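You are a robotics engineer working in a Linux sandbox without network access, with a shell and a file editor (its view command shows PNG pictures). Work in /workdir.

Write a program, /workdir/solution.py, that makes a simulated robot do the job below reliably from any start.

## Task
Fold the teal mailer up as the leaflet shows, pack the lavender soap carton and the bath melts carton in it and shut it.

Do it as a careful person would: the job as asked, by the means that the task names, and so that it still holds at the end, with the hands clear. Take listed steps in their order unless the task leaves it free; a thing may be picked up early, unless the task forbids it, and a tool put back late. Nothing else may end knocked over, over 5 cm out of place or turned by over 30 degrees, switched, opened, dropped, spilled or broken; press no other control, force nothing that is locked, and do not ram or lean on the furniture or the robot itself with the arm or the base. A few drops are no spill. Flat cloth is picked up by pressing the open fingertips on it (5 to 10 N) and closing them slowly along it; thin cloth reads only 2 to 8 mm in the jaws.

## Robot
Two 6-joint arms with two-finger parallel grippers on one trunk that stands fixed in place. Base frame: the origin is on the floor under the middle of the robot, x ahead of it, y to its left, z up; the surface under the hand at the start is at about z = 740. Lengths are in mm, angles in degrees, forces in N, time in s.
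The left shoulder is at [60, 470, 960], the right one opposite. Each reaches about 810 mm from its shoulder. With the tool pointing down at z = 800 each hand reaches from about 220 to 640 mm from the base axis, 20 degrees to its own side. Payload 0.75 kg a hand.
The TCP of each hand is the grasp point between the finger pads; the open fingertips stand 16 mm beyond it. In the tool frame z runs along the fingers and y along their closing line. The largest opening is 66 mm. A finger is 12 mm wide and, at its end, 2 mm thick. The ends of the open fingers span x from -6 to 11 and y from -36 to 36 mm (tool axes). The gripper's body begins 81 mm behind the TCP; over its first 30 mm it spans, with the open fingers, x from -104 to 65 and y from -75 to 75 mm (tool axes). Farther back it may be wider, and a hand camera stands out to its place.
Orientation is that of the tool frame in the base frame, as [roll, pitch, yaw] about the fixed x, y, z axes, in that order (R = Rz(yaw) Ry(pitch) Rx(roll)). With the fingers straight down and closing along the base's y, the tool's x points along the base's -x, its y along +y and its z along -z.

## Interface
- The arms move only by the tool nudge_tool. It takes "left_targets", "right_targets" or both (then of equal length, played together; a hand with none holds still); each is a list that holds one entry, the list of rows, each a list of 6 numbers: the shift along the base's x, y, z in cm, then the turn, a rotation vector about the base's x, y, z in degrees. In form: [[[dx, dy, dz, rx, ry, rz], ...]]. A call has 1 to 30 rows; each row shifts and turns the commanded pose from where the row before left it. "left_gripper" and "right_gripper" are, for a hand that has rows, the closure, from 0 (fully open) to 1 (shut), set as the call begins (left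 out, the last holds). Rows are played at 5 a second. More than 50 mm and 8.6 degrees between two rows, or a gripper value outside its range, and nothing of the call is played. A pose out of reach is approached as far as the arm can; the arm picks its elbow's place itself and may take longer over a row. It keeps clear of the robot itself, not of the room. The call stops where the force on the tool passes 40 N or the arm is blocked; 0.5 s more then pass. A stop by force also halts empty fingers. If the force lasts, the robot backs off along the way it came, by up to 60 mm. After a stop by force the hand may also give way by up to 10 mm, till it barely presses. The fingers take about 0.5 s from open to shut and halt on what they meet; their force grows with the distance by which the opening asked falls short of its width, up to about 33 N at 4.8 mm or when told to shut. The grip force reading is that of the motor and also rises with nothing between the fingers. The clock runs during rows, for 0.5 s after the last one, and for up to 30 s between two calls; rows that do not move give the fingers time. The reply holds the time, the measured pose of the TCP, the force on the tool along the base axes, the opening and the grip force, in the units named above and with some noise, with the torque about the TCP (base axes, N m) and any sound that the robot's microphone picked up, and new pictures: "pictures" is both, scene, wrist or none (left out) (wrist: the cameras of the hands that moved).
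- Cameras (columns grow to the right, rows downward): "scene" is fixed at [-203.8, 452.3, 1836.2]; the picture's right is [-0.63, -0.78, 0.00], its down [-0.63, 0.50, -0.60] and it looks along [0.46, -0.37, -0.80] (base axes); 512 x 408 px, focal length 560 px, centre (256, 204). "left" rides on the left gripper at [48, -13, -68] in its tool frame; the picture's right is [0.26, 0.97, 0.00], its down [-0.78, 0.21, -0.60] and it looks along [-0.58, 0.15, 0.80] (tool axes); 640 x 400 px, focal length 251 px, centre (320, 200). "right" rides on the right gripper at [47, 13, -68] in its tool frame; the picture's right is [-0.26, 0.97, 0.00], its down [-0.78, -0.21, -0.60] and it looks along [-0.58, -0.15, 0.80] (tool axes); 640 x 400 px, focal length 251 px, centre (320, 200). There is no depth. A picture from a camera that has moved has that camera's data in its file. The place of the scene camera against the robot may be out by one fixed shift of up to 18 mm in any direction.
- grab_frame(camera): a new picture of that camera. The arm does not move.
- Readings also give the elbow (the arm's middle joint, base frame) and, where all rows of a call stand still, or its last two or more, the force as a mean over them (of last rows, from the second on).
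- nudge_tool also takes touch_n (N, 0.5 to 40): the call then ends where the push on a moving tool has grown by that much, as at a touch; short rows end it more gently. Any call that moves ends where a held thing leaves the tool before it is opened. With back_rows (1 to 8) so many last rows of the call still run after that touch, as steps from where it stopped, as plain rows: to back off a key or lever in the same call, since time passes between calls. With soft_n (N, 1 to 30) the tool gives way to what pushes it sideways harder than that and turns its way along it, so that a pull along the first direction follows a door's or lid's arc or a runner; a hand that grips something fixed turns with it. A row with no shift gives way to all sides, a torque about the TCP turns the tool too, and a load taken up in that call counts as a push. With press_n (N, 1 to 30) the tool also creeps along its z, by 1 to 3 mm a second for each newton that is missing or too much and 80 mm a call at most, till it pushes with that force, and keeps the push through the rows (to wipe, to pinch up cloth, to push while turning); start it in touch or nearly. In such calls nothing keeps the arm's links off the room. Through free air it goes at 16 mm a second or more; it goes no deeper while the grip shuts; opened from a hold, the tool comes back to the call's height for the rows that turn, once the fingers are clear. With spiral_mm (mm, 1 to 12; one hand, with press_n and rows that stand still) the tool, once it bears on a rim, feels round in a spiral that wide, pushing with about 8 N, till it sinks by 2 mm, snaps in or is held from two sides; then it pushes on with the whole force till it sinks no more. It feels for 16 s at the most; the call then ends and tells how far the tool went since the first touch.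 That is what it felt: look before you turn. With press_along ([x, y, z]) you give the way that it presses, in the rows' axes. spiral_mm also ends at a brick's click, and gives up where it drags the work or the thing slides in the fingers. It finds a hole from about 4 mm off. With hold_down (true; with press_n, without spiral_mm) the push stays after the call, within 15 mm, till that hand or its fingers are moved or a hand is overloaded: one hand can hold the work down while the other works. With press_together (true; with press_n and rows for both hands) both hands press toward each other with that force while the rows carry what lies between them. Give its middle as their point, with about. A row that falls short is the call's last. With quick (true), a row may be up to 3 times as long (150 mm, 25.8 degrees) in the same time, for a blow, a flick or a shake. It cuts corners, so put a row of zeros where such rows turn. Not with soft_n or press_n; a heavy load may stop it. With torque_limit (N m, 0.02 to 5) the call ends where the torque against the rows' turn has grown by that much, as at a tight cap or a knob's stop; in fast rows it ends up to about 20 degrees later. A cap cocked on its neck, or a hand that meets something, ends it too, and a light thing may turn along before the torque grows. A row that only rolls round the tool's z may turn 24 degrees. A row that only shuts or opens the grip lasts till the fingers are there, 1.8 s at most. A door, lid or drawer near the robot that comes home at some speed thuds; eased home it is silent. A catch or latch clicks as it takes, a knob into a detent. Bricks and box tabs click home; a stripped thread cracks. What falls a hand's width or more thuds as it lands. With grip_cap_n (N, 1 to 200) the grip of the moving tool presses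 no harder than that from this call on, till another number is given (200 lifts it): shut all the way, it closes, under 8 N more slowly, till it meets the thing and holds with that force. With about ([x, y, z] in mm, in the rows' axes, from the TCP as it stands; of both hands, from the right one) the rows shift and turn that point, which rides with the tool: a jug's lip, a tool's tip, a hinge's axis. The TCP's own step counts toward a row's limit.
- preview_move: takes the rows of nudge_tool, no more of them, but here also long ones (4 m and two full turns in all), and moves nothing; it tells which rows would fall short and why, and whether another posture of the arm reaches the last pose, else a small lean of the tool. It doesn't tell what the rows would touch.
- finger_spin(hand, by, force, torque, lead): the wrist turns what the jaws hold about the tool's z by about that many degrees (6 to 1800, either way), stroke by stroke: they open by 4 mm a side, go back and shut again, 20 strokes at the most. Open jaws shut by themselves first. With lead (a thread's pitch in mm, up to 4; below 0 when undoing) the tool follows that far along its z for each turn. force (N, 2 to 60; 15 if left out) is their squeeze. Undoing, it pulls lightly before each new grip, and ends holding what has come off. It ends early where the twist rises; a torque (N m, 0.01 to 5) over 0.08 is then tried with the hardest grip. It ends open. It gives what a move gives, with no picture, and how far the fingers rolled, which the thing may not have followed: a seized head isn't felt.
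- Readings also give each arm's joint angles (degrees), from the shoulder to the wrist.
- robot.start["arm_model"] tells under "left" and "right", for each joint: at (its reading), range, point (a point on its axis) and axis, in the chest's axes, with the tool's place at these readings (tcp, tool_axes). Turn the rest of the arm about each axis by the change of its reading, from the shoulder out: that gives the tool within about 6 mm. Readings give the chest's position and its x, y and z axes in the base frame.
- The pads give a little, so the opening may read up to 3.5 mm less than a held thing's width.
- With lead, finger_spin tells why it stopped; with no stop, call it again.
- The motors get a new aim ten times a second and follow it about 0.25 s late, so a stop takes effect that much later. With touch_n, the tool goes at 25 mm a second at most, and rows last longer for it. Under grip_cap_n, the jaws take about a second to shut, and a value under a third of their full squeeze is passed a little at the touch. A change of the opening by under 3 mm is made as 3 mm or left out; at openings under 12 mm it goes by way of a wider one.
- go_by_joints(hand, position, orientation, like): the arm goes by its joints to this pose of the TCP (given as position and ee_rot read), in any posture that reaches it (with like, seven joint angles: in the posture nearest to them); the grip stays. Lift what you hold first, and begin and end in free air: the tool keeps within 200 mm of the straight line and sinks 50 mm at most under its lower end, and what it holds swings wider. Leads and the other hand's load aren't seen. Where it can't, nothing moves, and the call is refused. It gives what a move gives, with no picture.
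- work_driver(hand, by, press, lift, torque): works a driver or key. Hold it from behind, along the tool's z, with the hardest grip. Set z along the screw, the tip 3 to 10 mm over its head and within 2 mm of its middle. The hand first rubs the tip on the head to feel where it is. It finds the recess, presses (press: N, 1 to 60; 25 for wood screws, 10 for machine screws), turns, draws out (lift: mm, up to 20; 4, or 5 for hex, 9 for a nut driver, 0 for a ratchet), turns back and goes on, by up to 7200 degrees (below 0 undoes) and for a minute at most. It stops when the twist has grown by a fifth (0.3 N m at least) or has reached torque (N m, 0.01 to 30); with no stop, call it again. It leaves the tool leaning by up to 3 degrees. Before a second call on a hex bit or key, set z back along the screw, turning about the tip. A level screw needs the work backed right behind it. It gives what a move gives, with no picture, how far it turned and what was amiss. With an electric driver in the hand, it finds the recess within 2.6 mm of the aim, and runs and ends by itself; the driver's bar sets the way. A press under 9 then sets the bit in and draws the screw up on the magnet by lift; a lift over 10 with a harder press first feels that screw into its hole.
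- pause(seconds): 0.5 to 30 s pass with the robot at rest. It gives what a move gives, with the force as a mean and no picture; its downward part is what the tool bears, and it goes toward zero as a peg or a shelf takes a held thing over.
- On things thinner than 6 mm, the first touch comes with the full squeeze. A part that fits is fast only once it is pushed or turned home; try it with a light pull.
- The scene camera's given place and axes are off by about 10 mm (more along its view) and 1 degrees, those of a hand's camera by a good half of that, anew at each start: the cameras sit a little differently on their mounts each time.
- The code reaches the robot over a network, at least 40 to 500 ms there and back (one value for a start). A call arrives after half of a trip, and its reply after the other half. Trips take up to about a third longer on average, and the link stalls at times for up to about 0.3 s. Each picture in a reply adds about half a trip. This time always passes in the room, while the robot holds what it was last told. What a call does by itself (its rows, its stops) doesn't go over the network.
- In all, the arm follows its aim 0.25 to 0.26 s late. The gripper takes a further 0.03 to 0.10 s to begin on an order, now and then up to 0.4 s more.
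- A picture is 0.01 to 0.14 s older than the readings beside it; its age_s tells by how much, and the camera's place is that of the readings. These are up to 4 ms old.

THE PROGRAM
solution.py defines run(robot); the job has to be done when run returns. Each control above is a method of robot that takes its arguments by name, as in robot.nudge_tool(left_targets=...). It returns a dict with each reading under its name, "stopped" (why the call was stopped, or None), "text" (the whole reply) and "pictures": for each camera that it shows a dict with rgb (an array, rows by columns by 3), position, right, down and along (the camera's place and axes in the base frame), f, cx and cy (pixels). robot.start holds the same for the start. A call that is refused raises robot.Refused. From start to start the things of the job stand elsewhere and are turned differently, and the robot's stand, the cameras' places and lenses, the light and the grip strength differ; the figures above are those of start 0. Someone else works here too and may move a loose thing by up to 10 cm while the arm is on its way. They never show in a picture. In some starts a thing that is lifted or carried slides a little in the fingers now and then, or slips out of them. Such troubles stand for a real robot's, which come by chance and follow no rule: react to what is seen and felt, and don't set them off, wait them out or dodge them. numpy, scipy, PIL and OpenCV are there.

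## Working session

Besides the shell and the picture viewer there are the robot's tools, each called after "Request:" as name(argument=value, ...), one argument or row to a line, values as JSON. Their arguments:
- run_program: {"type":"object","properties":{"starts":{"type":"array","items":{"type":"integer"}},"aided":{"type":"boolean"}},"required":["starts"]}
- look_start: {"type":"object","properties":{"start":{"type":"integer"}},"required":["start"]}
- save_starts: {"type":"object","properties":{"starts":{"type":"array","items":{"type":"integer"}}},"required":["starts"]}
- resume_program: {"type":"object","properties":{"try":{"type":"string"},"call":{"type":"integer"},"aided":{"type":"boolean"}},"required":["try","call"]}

Start 0 reads:
time: 0.0
left_position: [368.6, 195.8, 983.1]
left_ee_rot: [179.2, -0.9, 179.8]
left_force: [-0.9, 0.3, 0.8]
left_torque: [0.04, -0.02, 0.02]
left_gripper_width: 66.1
left_grip_force: 0.0
left_joint angles: [41.5, 12.4, 0.0, 88.7, 0.1, 80.2, 41.3]
left_elbow: [152.1, 389.0, 1240.0]
right_position: [324.0, -140.3, 1038.9]
right_ee_rot: [-179.0, -0.8, -179.7]
right_force: [0.9, 0.6, -0.3]
right_torque: [-0.01, -0.01, 0.02]
right_gripper_width: 66.1
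right_grip_force: 0.0
right_joint angles: [51.3, 13.3, 0.0, 76.7, 0.0, 91.4, 51.0]
right_elbow: [138.9, -370.9, 1238.1]
chest position: [-0.0, 0.1, 960.0]
chest axes: [[1.0, -0.0002, 0.0], [0.0002, 1.0, 0.0], [0.0, 0.0, 1.0]]
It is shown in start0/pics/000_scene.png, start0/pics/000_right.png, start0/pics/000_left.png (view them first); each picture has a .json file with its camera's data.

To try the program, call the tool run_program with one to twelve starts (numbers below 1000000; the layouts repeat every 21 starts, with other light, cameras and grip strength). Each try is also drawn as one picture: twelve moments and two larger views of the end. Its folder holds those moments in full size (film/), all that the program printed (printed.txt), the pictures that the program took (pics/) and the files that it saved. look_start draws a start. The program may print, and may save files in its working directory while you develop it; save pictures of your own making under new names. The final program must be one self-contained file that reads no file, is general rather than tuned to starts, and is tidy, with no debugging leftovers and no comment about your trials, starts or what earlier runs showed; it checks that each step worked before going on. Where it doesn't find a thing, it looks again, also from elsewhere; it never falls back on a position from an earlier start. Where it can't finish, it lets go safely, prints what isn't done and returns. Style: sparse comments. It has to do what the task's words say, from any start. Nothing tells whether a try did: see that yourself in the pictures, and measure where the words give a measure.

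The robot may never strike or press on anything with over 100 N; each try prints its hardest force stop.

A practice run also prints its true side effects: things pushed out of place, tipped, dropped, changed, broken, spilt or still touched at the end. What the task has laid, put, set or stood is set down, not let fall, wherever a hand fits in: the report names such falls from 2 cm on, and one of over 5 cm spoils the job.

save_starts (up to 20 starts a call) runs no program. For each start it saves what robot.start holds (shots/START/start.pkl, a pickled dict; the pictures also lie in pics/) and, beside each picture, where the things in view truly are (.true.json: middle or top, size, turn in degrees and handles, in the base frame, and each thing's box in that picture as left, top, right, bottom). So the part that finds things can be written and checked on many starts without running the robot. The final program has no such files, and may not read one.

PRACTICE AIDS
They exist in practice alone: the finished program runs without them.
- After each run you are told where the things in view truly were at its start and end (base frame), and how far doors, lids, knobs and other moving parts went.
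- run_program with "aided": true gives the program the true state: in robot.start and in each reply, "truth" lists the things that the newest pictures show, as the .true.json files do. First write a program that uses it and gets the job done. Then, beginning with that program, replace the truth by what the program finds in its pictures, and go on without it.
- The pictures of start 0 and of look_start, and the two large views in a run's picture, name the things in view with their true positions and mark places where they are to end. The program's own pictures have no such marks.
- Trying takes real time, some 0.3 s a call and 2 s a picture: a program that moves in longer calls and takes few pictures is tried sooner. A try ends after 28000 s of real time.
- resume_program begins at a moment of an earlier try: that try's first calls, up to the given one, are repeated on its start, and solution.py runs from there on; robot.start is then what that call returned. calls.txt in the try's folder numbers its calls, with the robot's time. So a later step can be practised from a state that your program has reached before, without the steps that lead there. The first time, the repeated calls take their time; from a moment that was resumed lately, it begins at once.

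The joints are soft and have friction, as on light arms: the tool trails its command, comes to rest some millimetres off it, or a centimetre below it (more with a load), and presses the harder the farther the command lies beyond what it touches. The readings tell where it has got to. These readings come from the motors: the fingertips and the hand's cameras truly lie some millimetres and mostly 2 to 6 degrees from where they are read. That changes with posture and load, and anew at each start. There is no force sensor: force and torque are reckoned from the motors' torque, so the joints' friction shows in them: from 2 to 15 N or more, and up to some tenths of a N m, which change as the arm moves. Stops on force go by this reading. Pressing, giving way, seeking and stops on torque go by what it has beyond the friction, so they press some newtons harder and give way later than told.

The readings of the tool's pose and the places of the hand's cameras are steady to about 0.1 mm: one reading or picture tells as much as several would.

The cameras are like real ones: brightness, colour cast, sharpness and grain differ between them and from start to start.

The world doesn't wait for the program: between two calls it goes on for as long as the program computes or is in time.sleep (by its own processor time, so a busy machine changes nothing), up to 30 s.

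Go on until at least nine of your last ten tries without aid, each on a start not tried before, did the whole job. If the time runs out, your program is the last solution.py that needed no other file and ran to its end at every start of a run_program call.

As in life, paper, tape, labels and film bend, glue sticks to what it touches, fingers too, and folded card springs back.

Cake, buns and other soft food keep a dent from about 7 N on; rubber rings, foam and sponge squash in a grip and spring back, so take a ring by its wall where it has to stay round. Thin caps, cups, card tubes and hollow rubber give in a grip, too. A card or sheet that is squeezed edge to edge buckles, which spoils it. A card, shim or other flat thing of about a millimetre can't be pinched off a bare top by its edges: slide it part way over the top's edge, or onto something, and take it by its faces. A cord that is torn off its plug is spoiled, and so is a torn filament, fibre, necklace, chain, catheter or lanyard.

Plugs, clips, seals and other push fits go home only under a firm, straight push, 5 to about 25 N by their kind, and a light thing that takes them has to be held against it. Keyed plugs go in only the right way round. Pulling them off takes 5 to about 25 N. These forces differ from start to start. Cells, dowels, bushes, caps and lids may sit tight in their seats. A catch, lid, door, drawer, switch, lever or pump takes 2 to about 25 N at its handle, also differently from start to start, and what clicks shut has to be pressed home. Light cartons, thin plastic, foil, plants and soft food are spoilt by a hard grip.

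```bash
cd /workdir; ls -laR . | head -50; cat start0/pics/*.json; nproc; free -g; python3 -V
```

```text
.:
total 16
drwxr-xr-x  4 agent agent 4096 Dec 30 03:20 .
drwxr-xr-x 22 root  root  4096 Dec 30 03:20 ..
drwxr-xr-x  2 agent agent 4096 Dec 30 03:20 pics
drwxr-xr-x  3 agent agent 4096 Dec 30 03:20 start0

./pics:
total 8
drwxr-xr-x 2 agent agent 4096 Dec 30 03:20 .
drwxr-xr-x 4 agent agent 4096 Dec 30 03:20 ..

./start0:
total 12
drwxr-xr-x 3 agent agent 4096 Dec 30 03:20 .
drwxr-xr-x 4 agent agent 4096 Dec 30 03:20 ..
drwxr-xr-x 2 agent agent 4096 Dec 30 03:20 pics

./start0/pics:
total 1024
drwxr-xr-x 2 agent agent   4096 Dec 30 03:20 .
drwxr-xr-x 3 agent agent   4096 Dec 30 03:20 ..
-rw-r--r-- 1 agent agent    196 Jan  1  1970 000_left.json
-rw-r--r-- 1 agent agent 317521 Jan  1  1970 000_left.png
-rw-r--r-- 1 agent agent    198 Jan  1  1970 000_right.json
-rw-r--r-- 1 agent agent 360860 Jan  1  1970 000_right.png
-rw-r--r-- 1 agent agent    198 Jan  1  1970 000_scene.json
-rw-r--r-- 1 agent agent 343496 Jan  1  1970 000_scene.png
{"position": [322.3, 182.9, 1051.7], "right": [-0.2526, 0.9674, 0.0174], "down": [0.7858, 0.1945, 0.5871], "along": [0.5645, 0.1621, -0.8093], "f": 251.0, "cx": 320.0, "cy": 200.0, "age_s": 0.103}{"position": [277.9, -126.5, 1107.0], "right": [0.2514, 0.9676, -0.0197], "down": [0.7846, -0.1918, 0.5895], "along": [0.5667, -0.1636, -0.8076], "f": 251.0, "cx": 320.0, "cy": 200.0, "age_s": 0.09}{"position": [-203.8, 452.3, 1836.2], "right": [-0.6264, -0.7795, 0.0], "down": [-0.6257, 0.5028, -0.5964], "along": [0.4649, -0.3735, -0.8027], "f": 560.5, "cx": 256.0, "cy": 204.0, "age_s": 0.093}2
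               total        used        free      shared  buff/cache   available
Mem:               3           0           3           0           0           3
Swap:              0           0           0
Python 3.13.15
```

View /workdir/start0/pics/000_scene.png

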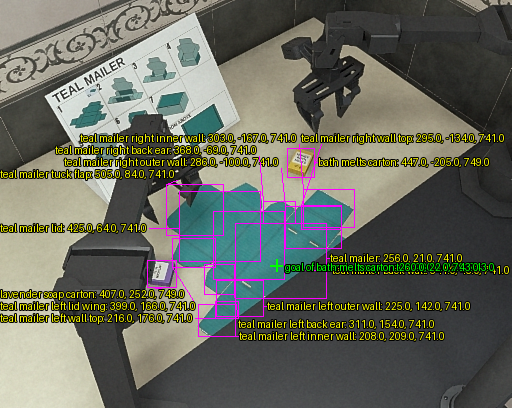

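View /workdir/start0/pics/000_right.png

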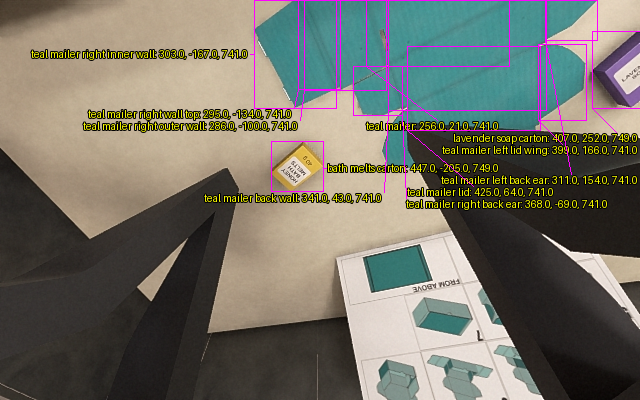

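View /workdir/start0/pics/000_left.png

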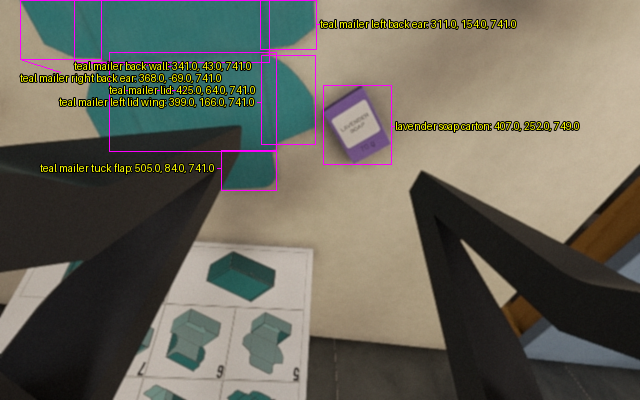

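Request:
save_starts(
  starts=[0,1,2,3,4,5,6,7,8,9,10,11,12,13,14,15,16,17,18,19],
)

```text
shots/0: start.pkl, pics/000_scene.true.json, pics/000_right.true.json, pics/000_left.true.json
shots/1: start.pkl, pics/000_scene.true.json, pics/000_right.true.json, pics/000_left.true.json
shots/2: start.pkl, pics/000_scene.true.json, pics/000_right.true.json, pics/000_left.true.json
shots/3: start.pkl, pics/000_scene.true.json, pics/000_right.true.json, pics/000_left.true.json
shots/4: start.pkl, pics/000_scene.true.json, pics/000_right.true.json, pics/000_left.true.json
shots/5: start.pkl, pics/000_scene.true.json, pics/000_right.true.json, pics/000_left.true.json
shots/6: start.pkl, pics/000_scene.true.json, pics/000_right.true.json, pics/000_left.true.json
shots/7: start.pkl, pics/000_scene.true.json, pics/000_right.true.json, pics/000_left.true.json
shots/8: start.pkl, pics/000_scene.true.json, pics/000_right.true.json, pics/000_left.true.json
shots/9: start.pkl, pics/000_scene.true.json, pics/000_right.true.json, pics/000_left.true.json
shots/10: start.pkl, pics/000_scene.true.json, pics/000_right.true.json, pics/000_left.true.json
shots/11: start.pkl, pics/000_scene.true.json, pics/000_right.true.json, pics/000_left.true.json
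shots/12: start.pkl, pics/000_scene.true.json, pics/000_right.true.json, pics/000_left.true.json
shots/13: start.pkl, pics/000_scene.true.json, pics/000_right.true.json, pics/000_left.true.json
shots/14: start.pkl, pics/000_scene.true.json, pics/000_right.true.json, pics/000_left.true.json
shots/15: start.pkl, pics/000_scene.true.json, pics/000_right.true.json, pics/000_left.true.json
shots/16: start.pkl, pics/000_scene.true.json, pics/000_right.true.json, pics/000_left.true.json
shots/17: start.pkl, pics/000_scene.true.json, pics/000_right.true.json, pics/000_left.true.json
shots/18: start.pkl, pics/000_scene.true.json, pics/000_right.true.json, pics/000_left.true.json
shots/19: start.pkl, pics/000_scene.true.json, pics/000_right.true.json, pics/000_left.true.json
```

```bash
cd /workdir; ls shots/0 shots/0/pics; cat shots/0/pics/000_scene.true.json; echo; python3 -c "
import pickle
d=pickle.load(open('shots/0/start.pkl','rb'))
for k,v in d.items():
    if k!='pictures': print(k,':',v)
print({k:{a:(b if a!='rgb' else b.shape) for a,b in v.items()} for k,v in d['pictures'].items()})
"; pip list 2>/dev/null
```

```text
shots/0:
pics
start.pkl

shots/0/pics:
000_left.json
000_left.png
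000_left.true.json
000_right.json
000_right.png
000_right.true.json
000_scene.json
000_scene.png
000_scene.true.json
{"time_s": 0.0, "things": [{"name": "teal mailer", "centre": [256.0, 21.0, 741.0], "size": [186.0, 113.0, 3.0], "yaw": -76.0, "tilt": 0, "foot_top_z": [740.0, 743.0], "box": [235, 223, 326, 298]}, {"name": "lavender soap carton", "centre": [407.0, 252.0, 749.0], "size": [52.0, 76.0, 19.0], "yaw": 133.0, "tilt": 0, "foot_top_z": [740.0, 759.0], "box": [147, 260, 176, 287]}, {"name": "teal mailer inside", "top": [260.0, 22.0, 743.0], "size": [142.0, 86.0], "yaw": -76.0}, {"name": "bath melts carton", "centre": [447.0, -205.0, 749.0], "size": [46.0, 70.0, 18.0], "yaw": -151.0, "tilt": 0, "foot_top_z": [740.0, 758.0], "box": [287, 148, 314, 177]}, {"name": "teal mailer left lid wing", "centre": [399.0, 166.0, 741.0], "handles": [[405.0, 191.0, 741.0]], "moves": "turns", "axis": [0.97, 0.25, 0.0], "pivot": [403.0, 143.0, 741.0], "now": 0.0, "shut_open": [90.0, 0.0], "box": [172, 238, 215, 267]}, {"name": "teal mailer left back ear", "centre": [311.0, 154.0, 741.0], "handles": [[303.0, 171.0, 741.0]], "moves": "turns", "axis": [0.97, 0.25, 0.0], "pivot": [320.0, 130.0, 741.0], "now": 0.0, "shut_open": [90.0, 0.0], "box": [204, 264, 234, 294]}, {"name": "teal mailer lid", "centre": [425.0, 64.0, 741.0], "moves": "turns", "axis": [0.25, -0.97, 0.0], "pivot": [371.0, 50.0, 741.0], "now": -0.0, "shut_open": [90.0, 0.0], "box": [179, 191, 260, 261]}, {"name": "teal mailer left wall top", "centre": [216.0, 176.0, 741.0], "moves": "turns", "axis": [0.97, 0.25, 0.0], "pivot": [217.0, 172.0, 741.0], "now": 0.0, "shut_open": [90.0, 0.0], "box": [215, 301, 238, 318]}, {"name": "teal mailer left outer wall", "centre": [225.0, 142.0, 741.0], "moves": "turns", "axis": [0.97,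 0.25, 0.0], "pivot": [233.0, 111.0, 741.0], "now": -0.0, "shut_open": [90.0, 0.0], "box": [216, 280, 263, 316]}, {"name": "teal mailer back wall", "centre": [341.0, 43.0, 741.0], "moves": "turns", "axis": [0.25, -0.97, 0.0], "pivot": [310.0, 35.0, 741.0], "now": -0.0, "shut_open": [90.0, 0.0], "box": [213, 211, 284, 279]}, {"name": "teal mailer left inner wall", "centre": [208.0, 209.0, 741.0], "handles": [[202.0, 232.0, 741.0]], "moves": "turns", "axis": [0.97, 0.25, 0.0], "pivot": [216.0, 179.0, 741.0], "now": 0.0, "shut_open": [90.0, 0.0], "box": [198, 304, 235, 336]}, {"name": "teal mailer right wall top", "centre": [295.0, -134.0, 741.0], "moves": "turns", "axis": [-0.97, -0.25, 0.0], "pivot": [294.0, -131.0, 741.0], "now": 0.0, "shut_open": [90.0, 0.0], "box": [301, 205, 341, 229]}, {"name": "teal mailer right inner wall", "centre": [303.0, -167.0, 741.0], "handles": [[309.0, -190.0, 741.0]], "moves": "turns", "axis": [-0.97, -0.25, 0.0], "pivot": [296.0, -137.0, 741.0], "now": 0.0, "shut_open": [90.0, 0.0], "box": [303, 189, 354, 227]}, {"name": "teal mailer tuck flap", "centre": [505.0, 84.0, 741.0], "handles": [[524.0, 89.0, 741.0]], "moves": "turns", "axis": [0.25, -0.97, 0.0], "pivot": [478.0, 77.0, 741.0], "now": -0.0, "shut_open": [90.0, 0.0], "box": [166, 184, 223, 235]}, {"name": "teal mailer right outer wall", "centre": [286.0, -100.0, 741.0], "moves": "turns", "axis": [-0.97, -0.25, 0.0], "pivot": [279.0, -70.0, 741.0], "now": -0.0, "shut_open": [90.0, 0.0], "box": [285, 206, 341, 248]}, {"name": "teal mailer right back ear", "centre": [368.0, -69.0, 741.0], "handles": [[369.0, -89.0, 741.0]], "moves": "turns", "axis": [-0.97, -0.25, 0.0], "pivot": [364.0, -45.0, 741.0], "now": 0.0, "shut_open": [90.0, 0.0], "box": [263, 201, 295, 223]}]}
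stopped : None
text : time: 0.0
left_position: [368.6, 195.8, 983.1]
left_ee_rot: [179.2, -0.9, 179.8]
left_force: [-0.9, 0.3, 0.8]
left_torque: [0.04, -0.02, 0.02]
left_gripper_width: 66.1
left_grip_force: 0.0
left_joint angles: [41.5, 12.4, 0.0, 88.7, 0.1, 80.2, 41.3]
left_elbow: [152.1, 389.0, 1240.0]
right_position: [324.0, -140.3, 1038.9]
right_ee_rot: [-179.0, -0.8, -179.7]
right_force: [0.9, 0.6, -0.3]
right_torque: [-0.01, -0.01, 0.02]
right_gripper_width: 66.1
right_grip_force: 0.0
right_joint angles: [51.3, 13.3, 0.0, 76.7, 0.0, 91.4, 51.0]
right_elbow: [138.9, -370.9, 1238.1]
chest position: [-0.0, 0.1, 960.0]
chest axes: [[1.0, -0.0002, 0.0], [0.0002, 1.0, 0.0], [0.0, 0.0, 1.0]]
time : 0.0
left_position : [368.6, 195.8, 983.1]
left_ee_rot : [179.2, -0.9, 179.8]
left_force : [-0.9, 0.3, 0.8]
left_torque : [0.04, -0.02, 0.02]
left_gripper_width : 66.1
left_grip_force : 0.0
left_joint angles : [41.5, 12.4, 0.0, 88.7, 0.1, 80.2, 41.3]
left_elbow : [152.1, 389.0, 1240.0]
right_position : [324.0, -140.3, 1038.9]
right_ee_rot : [-179.0, -0.8, -179.7]
right_force : [0.9, 0.6, -0.3]
right_torque : [-0.01, -0.01, 0.02]
right_gripper_width : 66.1
right_grip_force : 0.0
right_joint angles : [51.3, 13.3, 0.0, 76.7, 0.0, 91.4, 51.0]
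right_elbow : [138.9, -370.9, 1238.1]
chest position : [-0.0, 0.1, 960.0]
chest axes : [[1.0, -0.0002, 0.0], [0.0002, 1.0, 0.0], [0.0, 0.0, 1.0]]
arm_model : {'left': {'at': [41.54, 12.38, 0.0, 88.66, 0.08, 80.19, 41.33], 'range': [[-175.0, 175.0], [-104.0, 70.0], [0.0, 0.0], [2.0, 178.0], [-175.0, 175.0], [-105.0, 126.0], [-175.0, 175.0]], 'point': [[60.0, 470.0, -48.1], [60.0, 470.0, 0.0], [60.0, 470.0, 0.0], [151.7, 388.8, 280.3], [298.6, 258.6, 242.0], [372.0, 193.5, 222.8], [370.3, 194.9, 118.1]], 'axis': [[0.0, 0.0, -1.0], [0.6632, 0.7485, 0.0], [0.0, 0.0, 0.0], [0.6632, 0.7485, 0.0], [-0.7346, 0.6509, 0.1915], [0.663, 0.7486, -0.0014], [0.017, -0.0132, 0.9998]], 'slides': [False, False, False, False, False, False, False], 'tcp': [368.7, 196.1, 23.1], 'tool_axes': [[-0.9999, 0.0026, 0.0162], [0.0029, 0.9999, 0.0131], [-0.0162, 0.0132, -0.9998]]}, 'right': {'at': [51.31, 13.26, 0.0, 76.7, 0.01, 91.36, 50.97], 'range': [[-175.0, 175.0], [-104.0, 70.0], [0.0, 0.0], [2.0, 178.0], [-175.0, 175.0], [-105.0, 126.0], [-175.0, 175.0]], 'point': [[60.0, -470.0, -48.0], [60.0, -470.0, 0.0], [60.0, -470.0, 0.0], [139.3, -371.0, 278.3], [264.3, -214.9, 278.5], [326.8, -136.9, 278.5], [325.3, -138.8, 173.8]], 'axis': [[0.0, 0.0, 1.0], [-0.7805, 0.6252, 0.0], [0.0, 0.0, 0.0], [-0.7805, 0.6252, 0.0], [0.6252, 0.7805, 0.0007], [-0.7805, 0.6252, 0.0002], [-0.0146, -0.0179, -0.9997]], 'slides': [False, False, False, False, False, False, False], 'tcp': [324.0, -140.5, 78.8], 'tool_axes': [[-0.9999, -0.005, 0.0139], [-0.0052, 0.9998, -0.0178], [-0.0139, -0.0179, -0.9997]]}}
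{'scene': {'position': array([-203.8,  452.3, 1836.2]), 'right': array([-0.6264, -0.7795,  0.    ]), 'down': array([-0.6257,  0.5028, -0.5964]), 'along': array([ 0.4649, -0.3735, -0.8027]), 'f': 560.5, 'cx': 256.0, 'cy': 204.0, 'age_s': 0.093, 'rgb': (408, 512, 3)}, 'right': {'position': array([ 277.9, -126.5, 1107. ]), 'right': array([ 0.2514,  0.9676, -0.0197]), 'down': array([ 0.7846, -0.1918,  0.5895]), 'along': array([ 0.5667, -0.1636, -0.8076]), 'f': 251.0, 'cx': 320.0, 'cy': 200.0, 'age_s': 0.09, 'rgb': (400, 640, 3)}, 'left': {'position': array([ 322.3,  182.9, 1051.7]), 'right': array([-0.2526,  0.9674,  0.0174]), 'down': array([0.7858, 0.1945, 0.5871]), 'along': array([ 0.5645,  0.1621, -0.8093]), 'f': 251.0, 'cx': 320.0, 'cy': 200.0, 'age_s': 0.103, 'rgb': (400, 640, 3)}}
```

Request:
save_starts(
  starts=[20],
)

```text
shots/20: start.pkl, pics/000_scene.true.json, pics/000_right.true.json, pics/000_left.true.json
```

```bash
cd /workdir; mkdir -p tmp; python3 -c "
from PIL import Image
import json
W=Image.new('RGB',(512*4,408*3))
for i in range(12):
    W.paste(Image.open(f'shots/{i}/pics/000_scene.png'),((i%4)*512,(i//4)*408))
W.save('tmp/a.png')
W=Image.new('RGB',(512*3,408*3))
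for i in range(9):
    W.paste(Image.open(f'shots/{i+12}/pics/000_scene.png'),((i%3)*512,(i//3)*408))
W.save('tmp/b.png')
im=Image.open('shots/0/pics/000_scene.png').resize((1536,1224),Image.LANCZOS); im.save('tmp/c.png')
for i in range(21):
    t=json.load(open(f'shots/{i}/pics/000_scene.true.json'))['things']
    print(i)
    for x in t:
        if 'size' in x: print('   ',x['name'],x.get('centre',x.get('top')),x['size'],x['yaw'])
"
```

```text
0
    teal mailer [256.0, 21.0, 741.0] [186.0, 113.0, 3.0] -76.0
    lavender soap carton [407.0, 252.0, 749.0] [52.0, 76.0, 19.0] 133.0
    teal mailer inside [260.0, 22.0, 743.0] [142.0, 86.0] -76.0
    bath melts carton [447.0, -205.0, 749.0] [46.0, 70.0, 18.0] -151.0
1
    teal mailer [375.0, 124.0, 741.0] [186.0, 113.0, 3.0] -87.0
    lavender soap carton [542.0, 460.0, 749.0] [52.0, 76.0, 19.0] 20.0
    teal mailer inside [379.0, 124.0, 743.0] [142.0, 86.0] -87.0
    bath melts carton [445.0, -170.0, 749.0] [46.0, 70.0, 18.0] 129.0
2
    teal mailer [350.0, -44.0, 741.0] [186.0, 113.0, 3.0] 26.0
    lavender soap carton [589.0, 337.0, 749.0] [52.0, 76.0, 19.0] -71.0
    teal mailer inside [348.0, -40.0, 743.0] [142.0, 86.0] 26.0
    bath melts carton [415.0, -281.0, 749.0] [46.0, 70.0, 18.0] 41.0
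3
    teal mailer [303.0, 68.0, 741.0] [186.0, 113.0, 3.0] -90.0
    lavender soap carton [456.0, 439.0, 749.0] [52.0, 76.0, 19.0] -54.0
    teal mailer inside [307.0, 68.0, 743.0] [142.0, 86.0] -90.0
    bath melts carton [558.0, -111.0, 749.0] [46.0, 70.0, 18.0] 90.0
4
    teal mailer [394.0, -86.0, 741.0] [186.0, 113.0, 3.0] 53.0
    lavender soap carton [581.0, 403.0, 749.0] [52.0, 76.0, 19.0] -7.0
    teal mailer inside [391.0, -84.0, 743.0] [142.0, 86.0] 53.0
    bath melts carton [595.0, -174.0, 749.0] [46.0, 70.0, 18.0] -72.0
5
    teal mailer [316.0, -83.0, 741.0] [186.0, 113.0, 3.0] -93.0
    lavender soap carton [471.0, 272.0, 749.0] [52.0, 76.0, 19.0] 158.0
    teal mailer inside [320.0, -84.0, 743.0] [142.0, 86.0] -93.0
    bath melts carton [479.0, -293.0, 749.0] [46.0, 70.0, 18.0] 49.0
6
    teal mailer [316.0, -99.0, 741.0] [186.0, 113.0, 3.0] -124.0
    lavender soap carton [464.0, 170.0, 749.0] [52.0, 76.0, 19.0] -92.0
    teal mailer inside [319.0, -101.0, 743.0] [142.0, 86.0] -124.0
    bath melts carton [432.0, -434.0, 749.0] [46.0, 70.0, 18.0] -76.0
7
    teal mailer [300.0, -89.0, 741.0] [186.0, 113.0, 3.0] -62.0
    lavender soap carton [533.0, 170.0, 749.0] [52.0, 76.0, 19.0] 22.0
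    teal mailer inside [304.0, -87.0, 743.0] [142.0, 86.0] -62.0
    bath melts carton [594.0, -296.0, 749.0] [46.0, 70.0, 18.0] -92.0
8
    teal mailer [299.0, -43.0, 741.0] [186.0, 113.0, 3.0] -65.0
    lavender soap carton [574.0, 165.0, 749.0] [52.0, 76.0, 19.0] 53.0
    teal mailer inside [303.0, -42.0, 743.0] [142.0, 86.0] -65.0
    bath melts carton [514.0, -342.0, 749.0] [46.0, 70.0, 18.0] -55.0
9
    teal mailer [296.0, 6.0, 741.0] [186.0, 113.0, 3.0] -123.0
    lavender soap carton [341.0, 318.0, 749.0] [52.0, 76.0, 19.0] 131.0
    teal mailer inside [300.0, 4.0, 743.0] [142.0, 86.0] -123.0
    bath melts carton [338.0, -290.0, 749.0] [46.0, 70.0, 18.0] -126.0
10
    teal mailer [305.0, 35.0, 741.0] [186.0, 113.0, 3.0] -127.0
    lavender soap carton [542.0, 227.0, 749.0] [52.0, 76.0, 19.0] 121.0
    teal mailer inside [309.0, 33.0, 743.0] [142.0, 86.0] -127.0
    bath melts carton [310.0, -218.0, 749.0] [46.0, 70.0, 18.0] -154.0
11
    teal mailer [346.0, -169.0, 741.0] [186.0, 113.0, 3.0] -109.0
    lavender soap carton [397.0, 188.0, 749.0] [52.0, 76.0, 19.0] -5.0
    teal mailer inside [350.0, -170.0, 743.0] [142.0, 86.0] -109.0
    bath melts carton [397.0, -433.0, 749.0] [46.0, 70.0, 18.0] 5.0
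12
    teal mailer [328.0, -29.0, 741.0] [186.0, 113.0, 3.0] -66.0
    lavender soap carton [345.0, 297.0, 749.0] [52.0, 76.0, 19.0] -80.0
    teal mailer inside [331.0, -28.0, 743.0] [142.0, 86.0] -66.0
    bath melts carton [418.0, -393.0, 749.0] [46.0, 70.0, 18.0] 52.0
13
    teal mailer [323.0, 162.0, 741.0] [186.0, 113.0, 3.0] -89.0
    lavender soap carton [576.0, 294.0, 749.0] [52.0, 76.0, 19.0] 135.0
    teal mailer inside [327.0, 162.0, 743.0] [142.0, 86.0] -89.0
    bath melts carton [495.0, -261.0, 749.0] [46.0, 70.0, 18.0] 167.0
14
    teal mailer [308.0, -130.0, 741.0] [186.0, 113.0, 3.0] -101.0
    lavender soap carton [420.0, 263.0, 749.0] [52.0, 76.0, 19.0] 120.0
    teal mailer inside [312.0, -130.0, 743.0] [142.0, 86.0] -101.0
    bath melts carton [417.0, -412.0, 749.0] [46.0, 70.0, 18.0] 115.0
15
    teal mailer [348.0, 19.0, 741.0] [186.0, 113.0, 3.0] -96.0
    lavender soap carton [535.0, 204.0, 749.0] [52.0, 76.0, 19.0] 55.0
    teal mailer inside [352.0, 19.0, 743.0] [142.0, 86.0] -96.0
    bath melts carton [442.0, -269.0, 749.0] [46.0, 70.0, 18.0] -25.0
16
    teal mailer [327.0, 35.0, 741.0] [186.0, 113.0, 3.0] -122.0
    lavender soap carton [380.0, 497.0, 749.0] [52.0, 76.0, 19.0] -108.0
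    teal mailer inside [330.0, 33.0, 743.0] [142.0, 86.0] -122.0
    bath melts carton [393.0, -262.0, 749.0] [46.0, 70.0, 18.0] 37.0
17
    teal mailer [308.0, -80.0, 741.0] [186.0, 113.0, 3.0] -70.0
    lavender soap carton [481.0, 200.0, 749.0] [52.0, 76.0, 19.0] -11.0
    teal mailer inside [312.0, -79.0, 743.0] [142.0, 86.0] -70.0
    bath melts carton [383.0, -400.0, 749.0] [46.0, 70.0, 18.0] 9.0
18
    teal mailer [372.0, -116.0, 741.0] [186.0, 113.0, 3.0] -57.0
    lavender soap carton [537.0, 125.0, 749.0] [52.0, 76.0, 19.0] -45.0
    teal mailer inside [375.0, -114.0, 743.0] [142.0, 86.0] -57.0
    bath melts carton [422.0, -406.0, 749.0] [46.0, 70.0, 18.0] -148.0
19
    teal mailer [295.0, -127.0, 741.0] [186.0, 113.0, 3.0] -102.0
    lavender soap carton [327.0, 265.0, 749.0] [52.0, 76.0, 19.0] 107.0
    teal mailer inside [299.0, -128.0, 743.0] [142.0, 86.0] -102.0
    bath melts carton [518.0, -425.0, 749.0] [46.0, 70.0, 18.0] 53.0
20
    teal mailer [296.0, -79.0, 741.0] [186.0, 113.0, 3.0] -69.0
    lavender soap carton [514.0, 170.0, 749.0] [52.0, 76.0, 19.0] 142.0
    teal mailer inside [300.0, -77.0, 743.0] [142.0, 86.0] -69.0
    bath melts carton [507.0, -313.0, 749.0] [46.0, 70.0, 18.0] 57.0
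```

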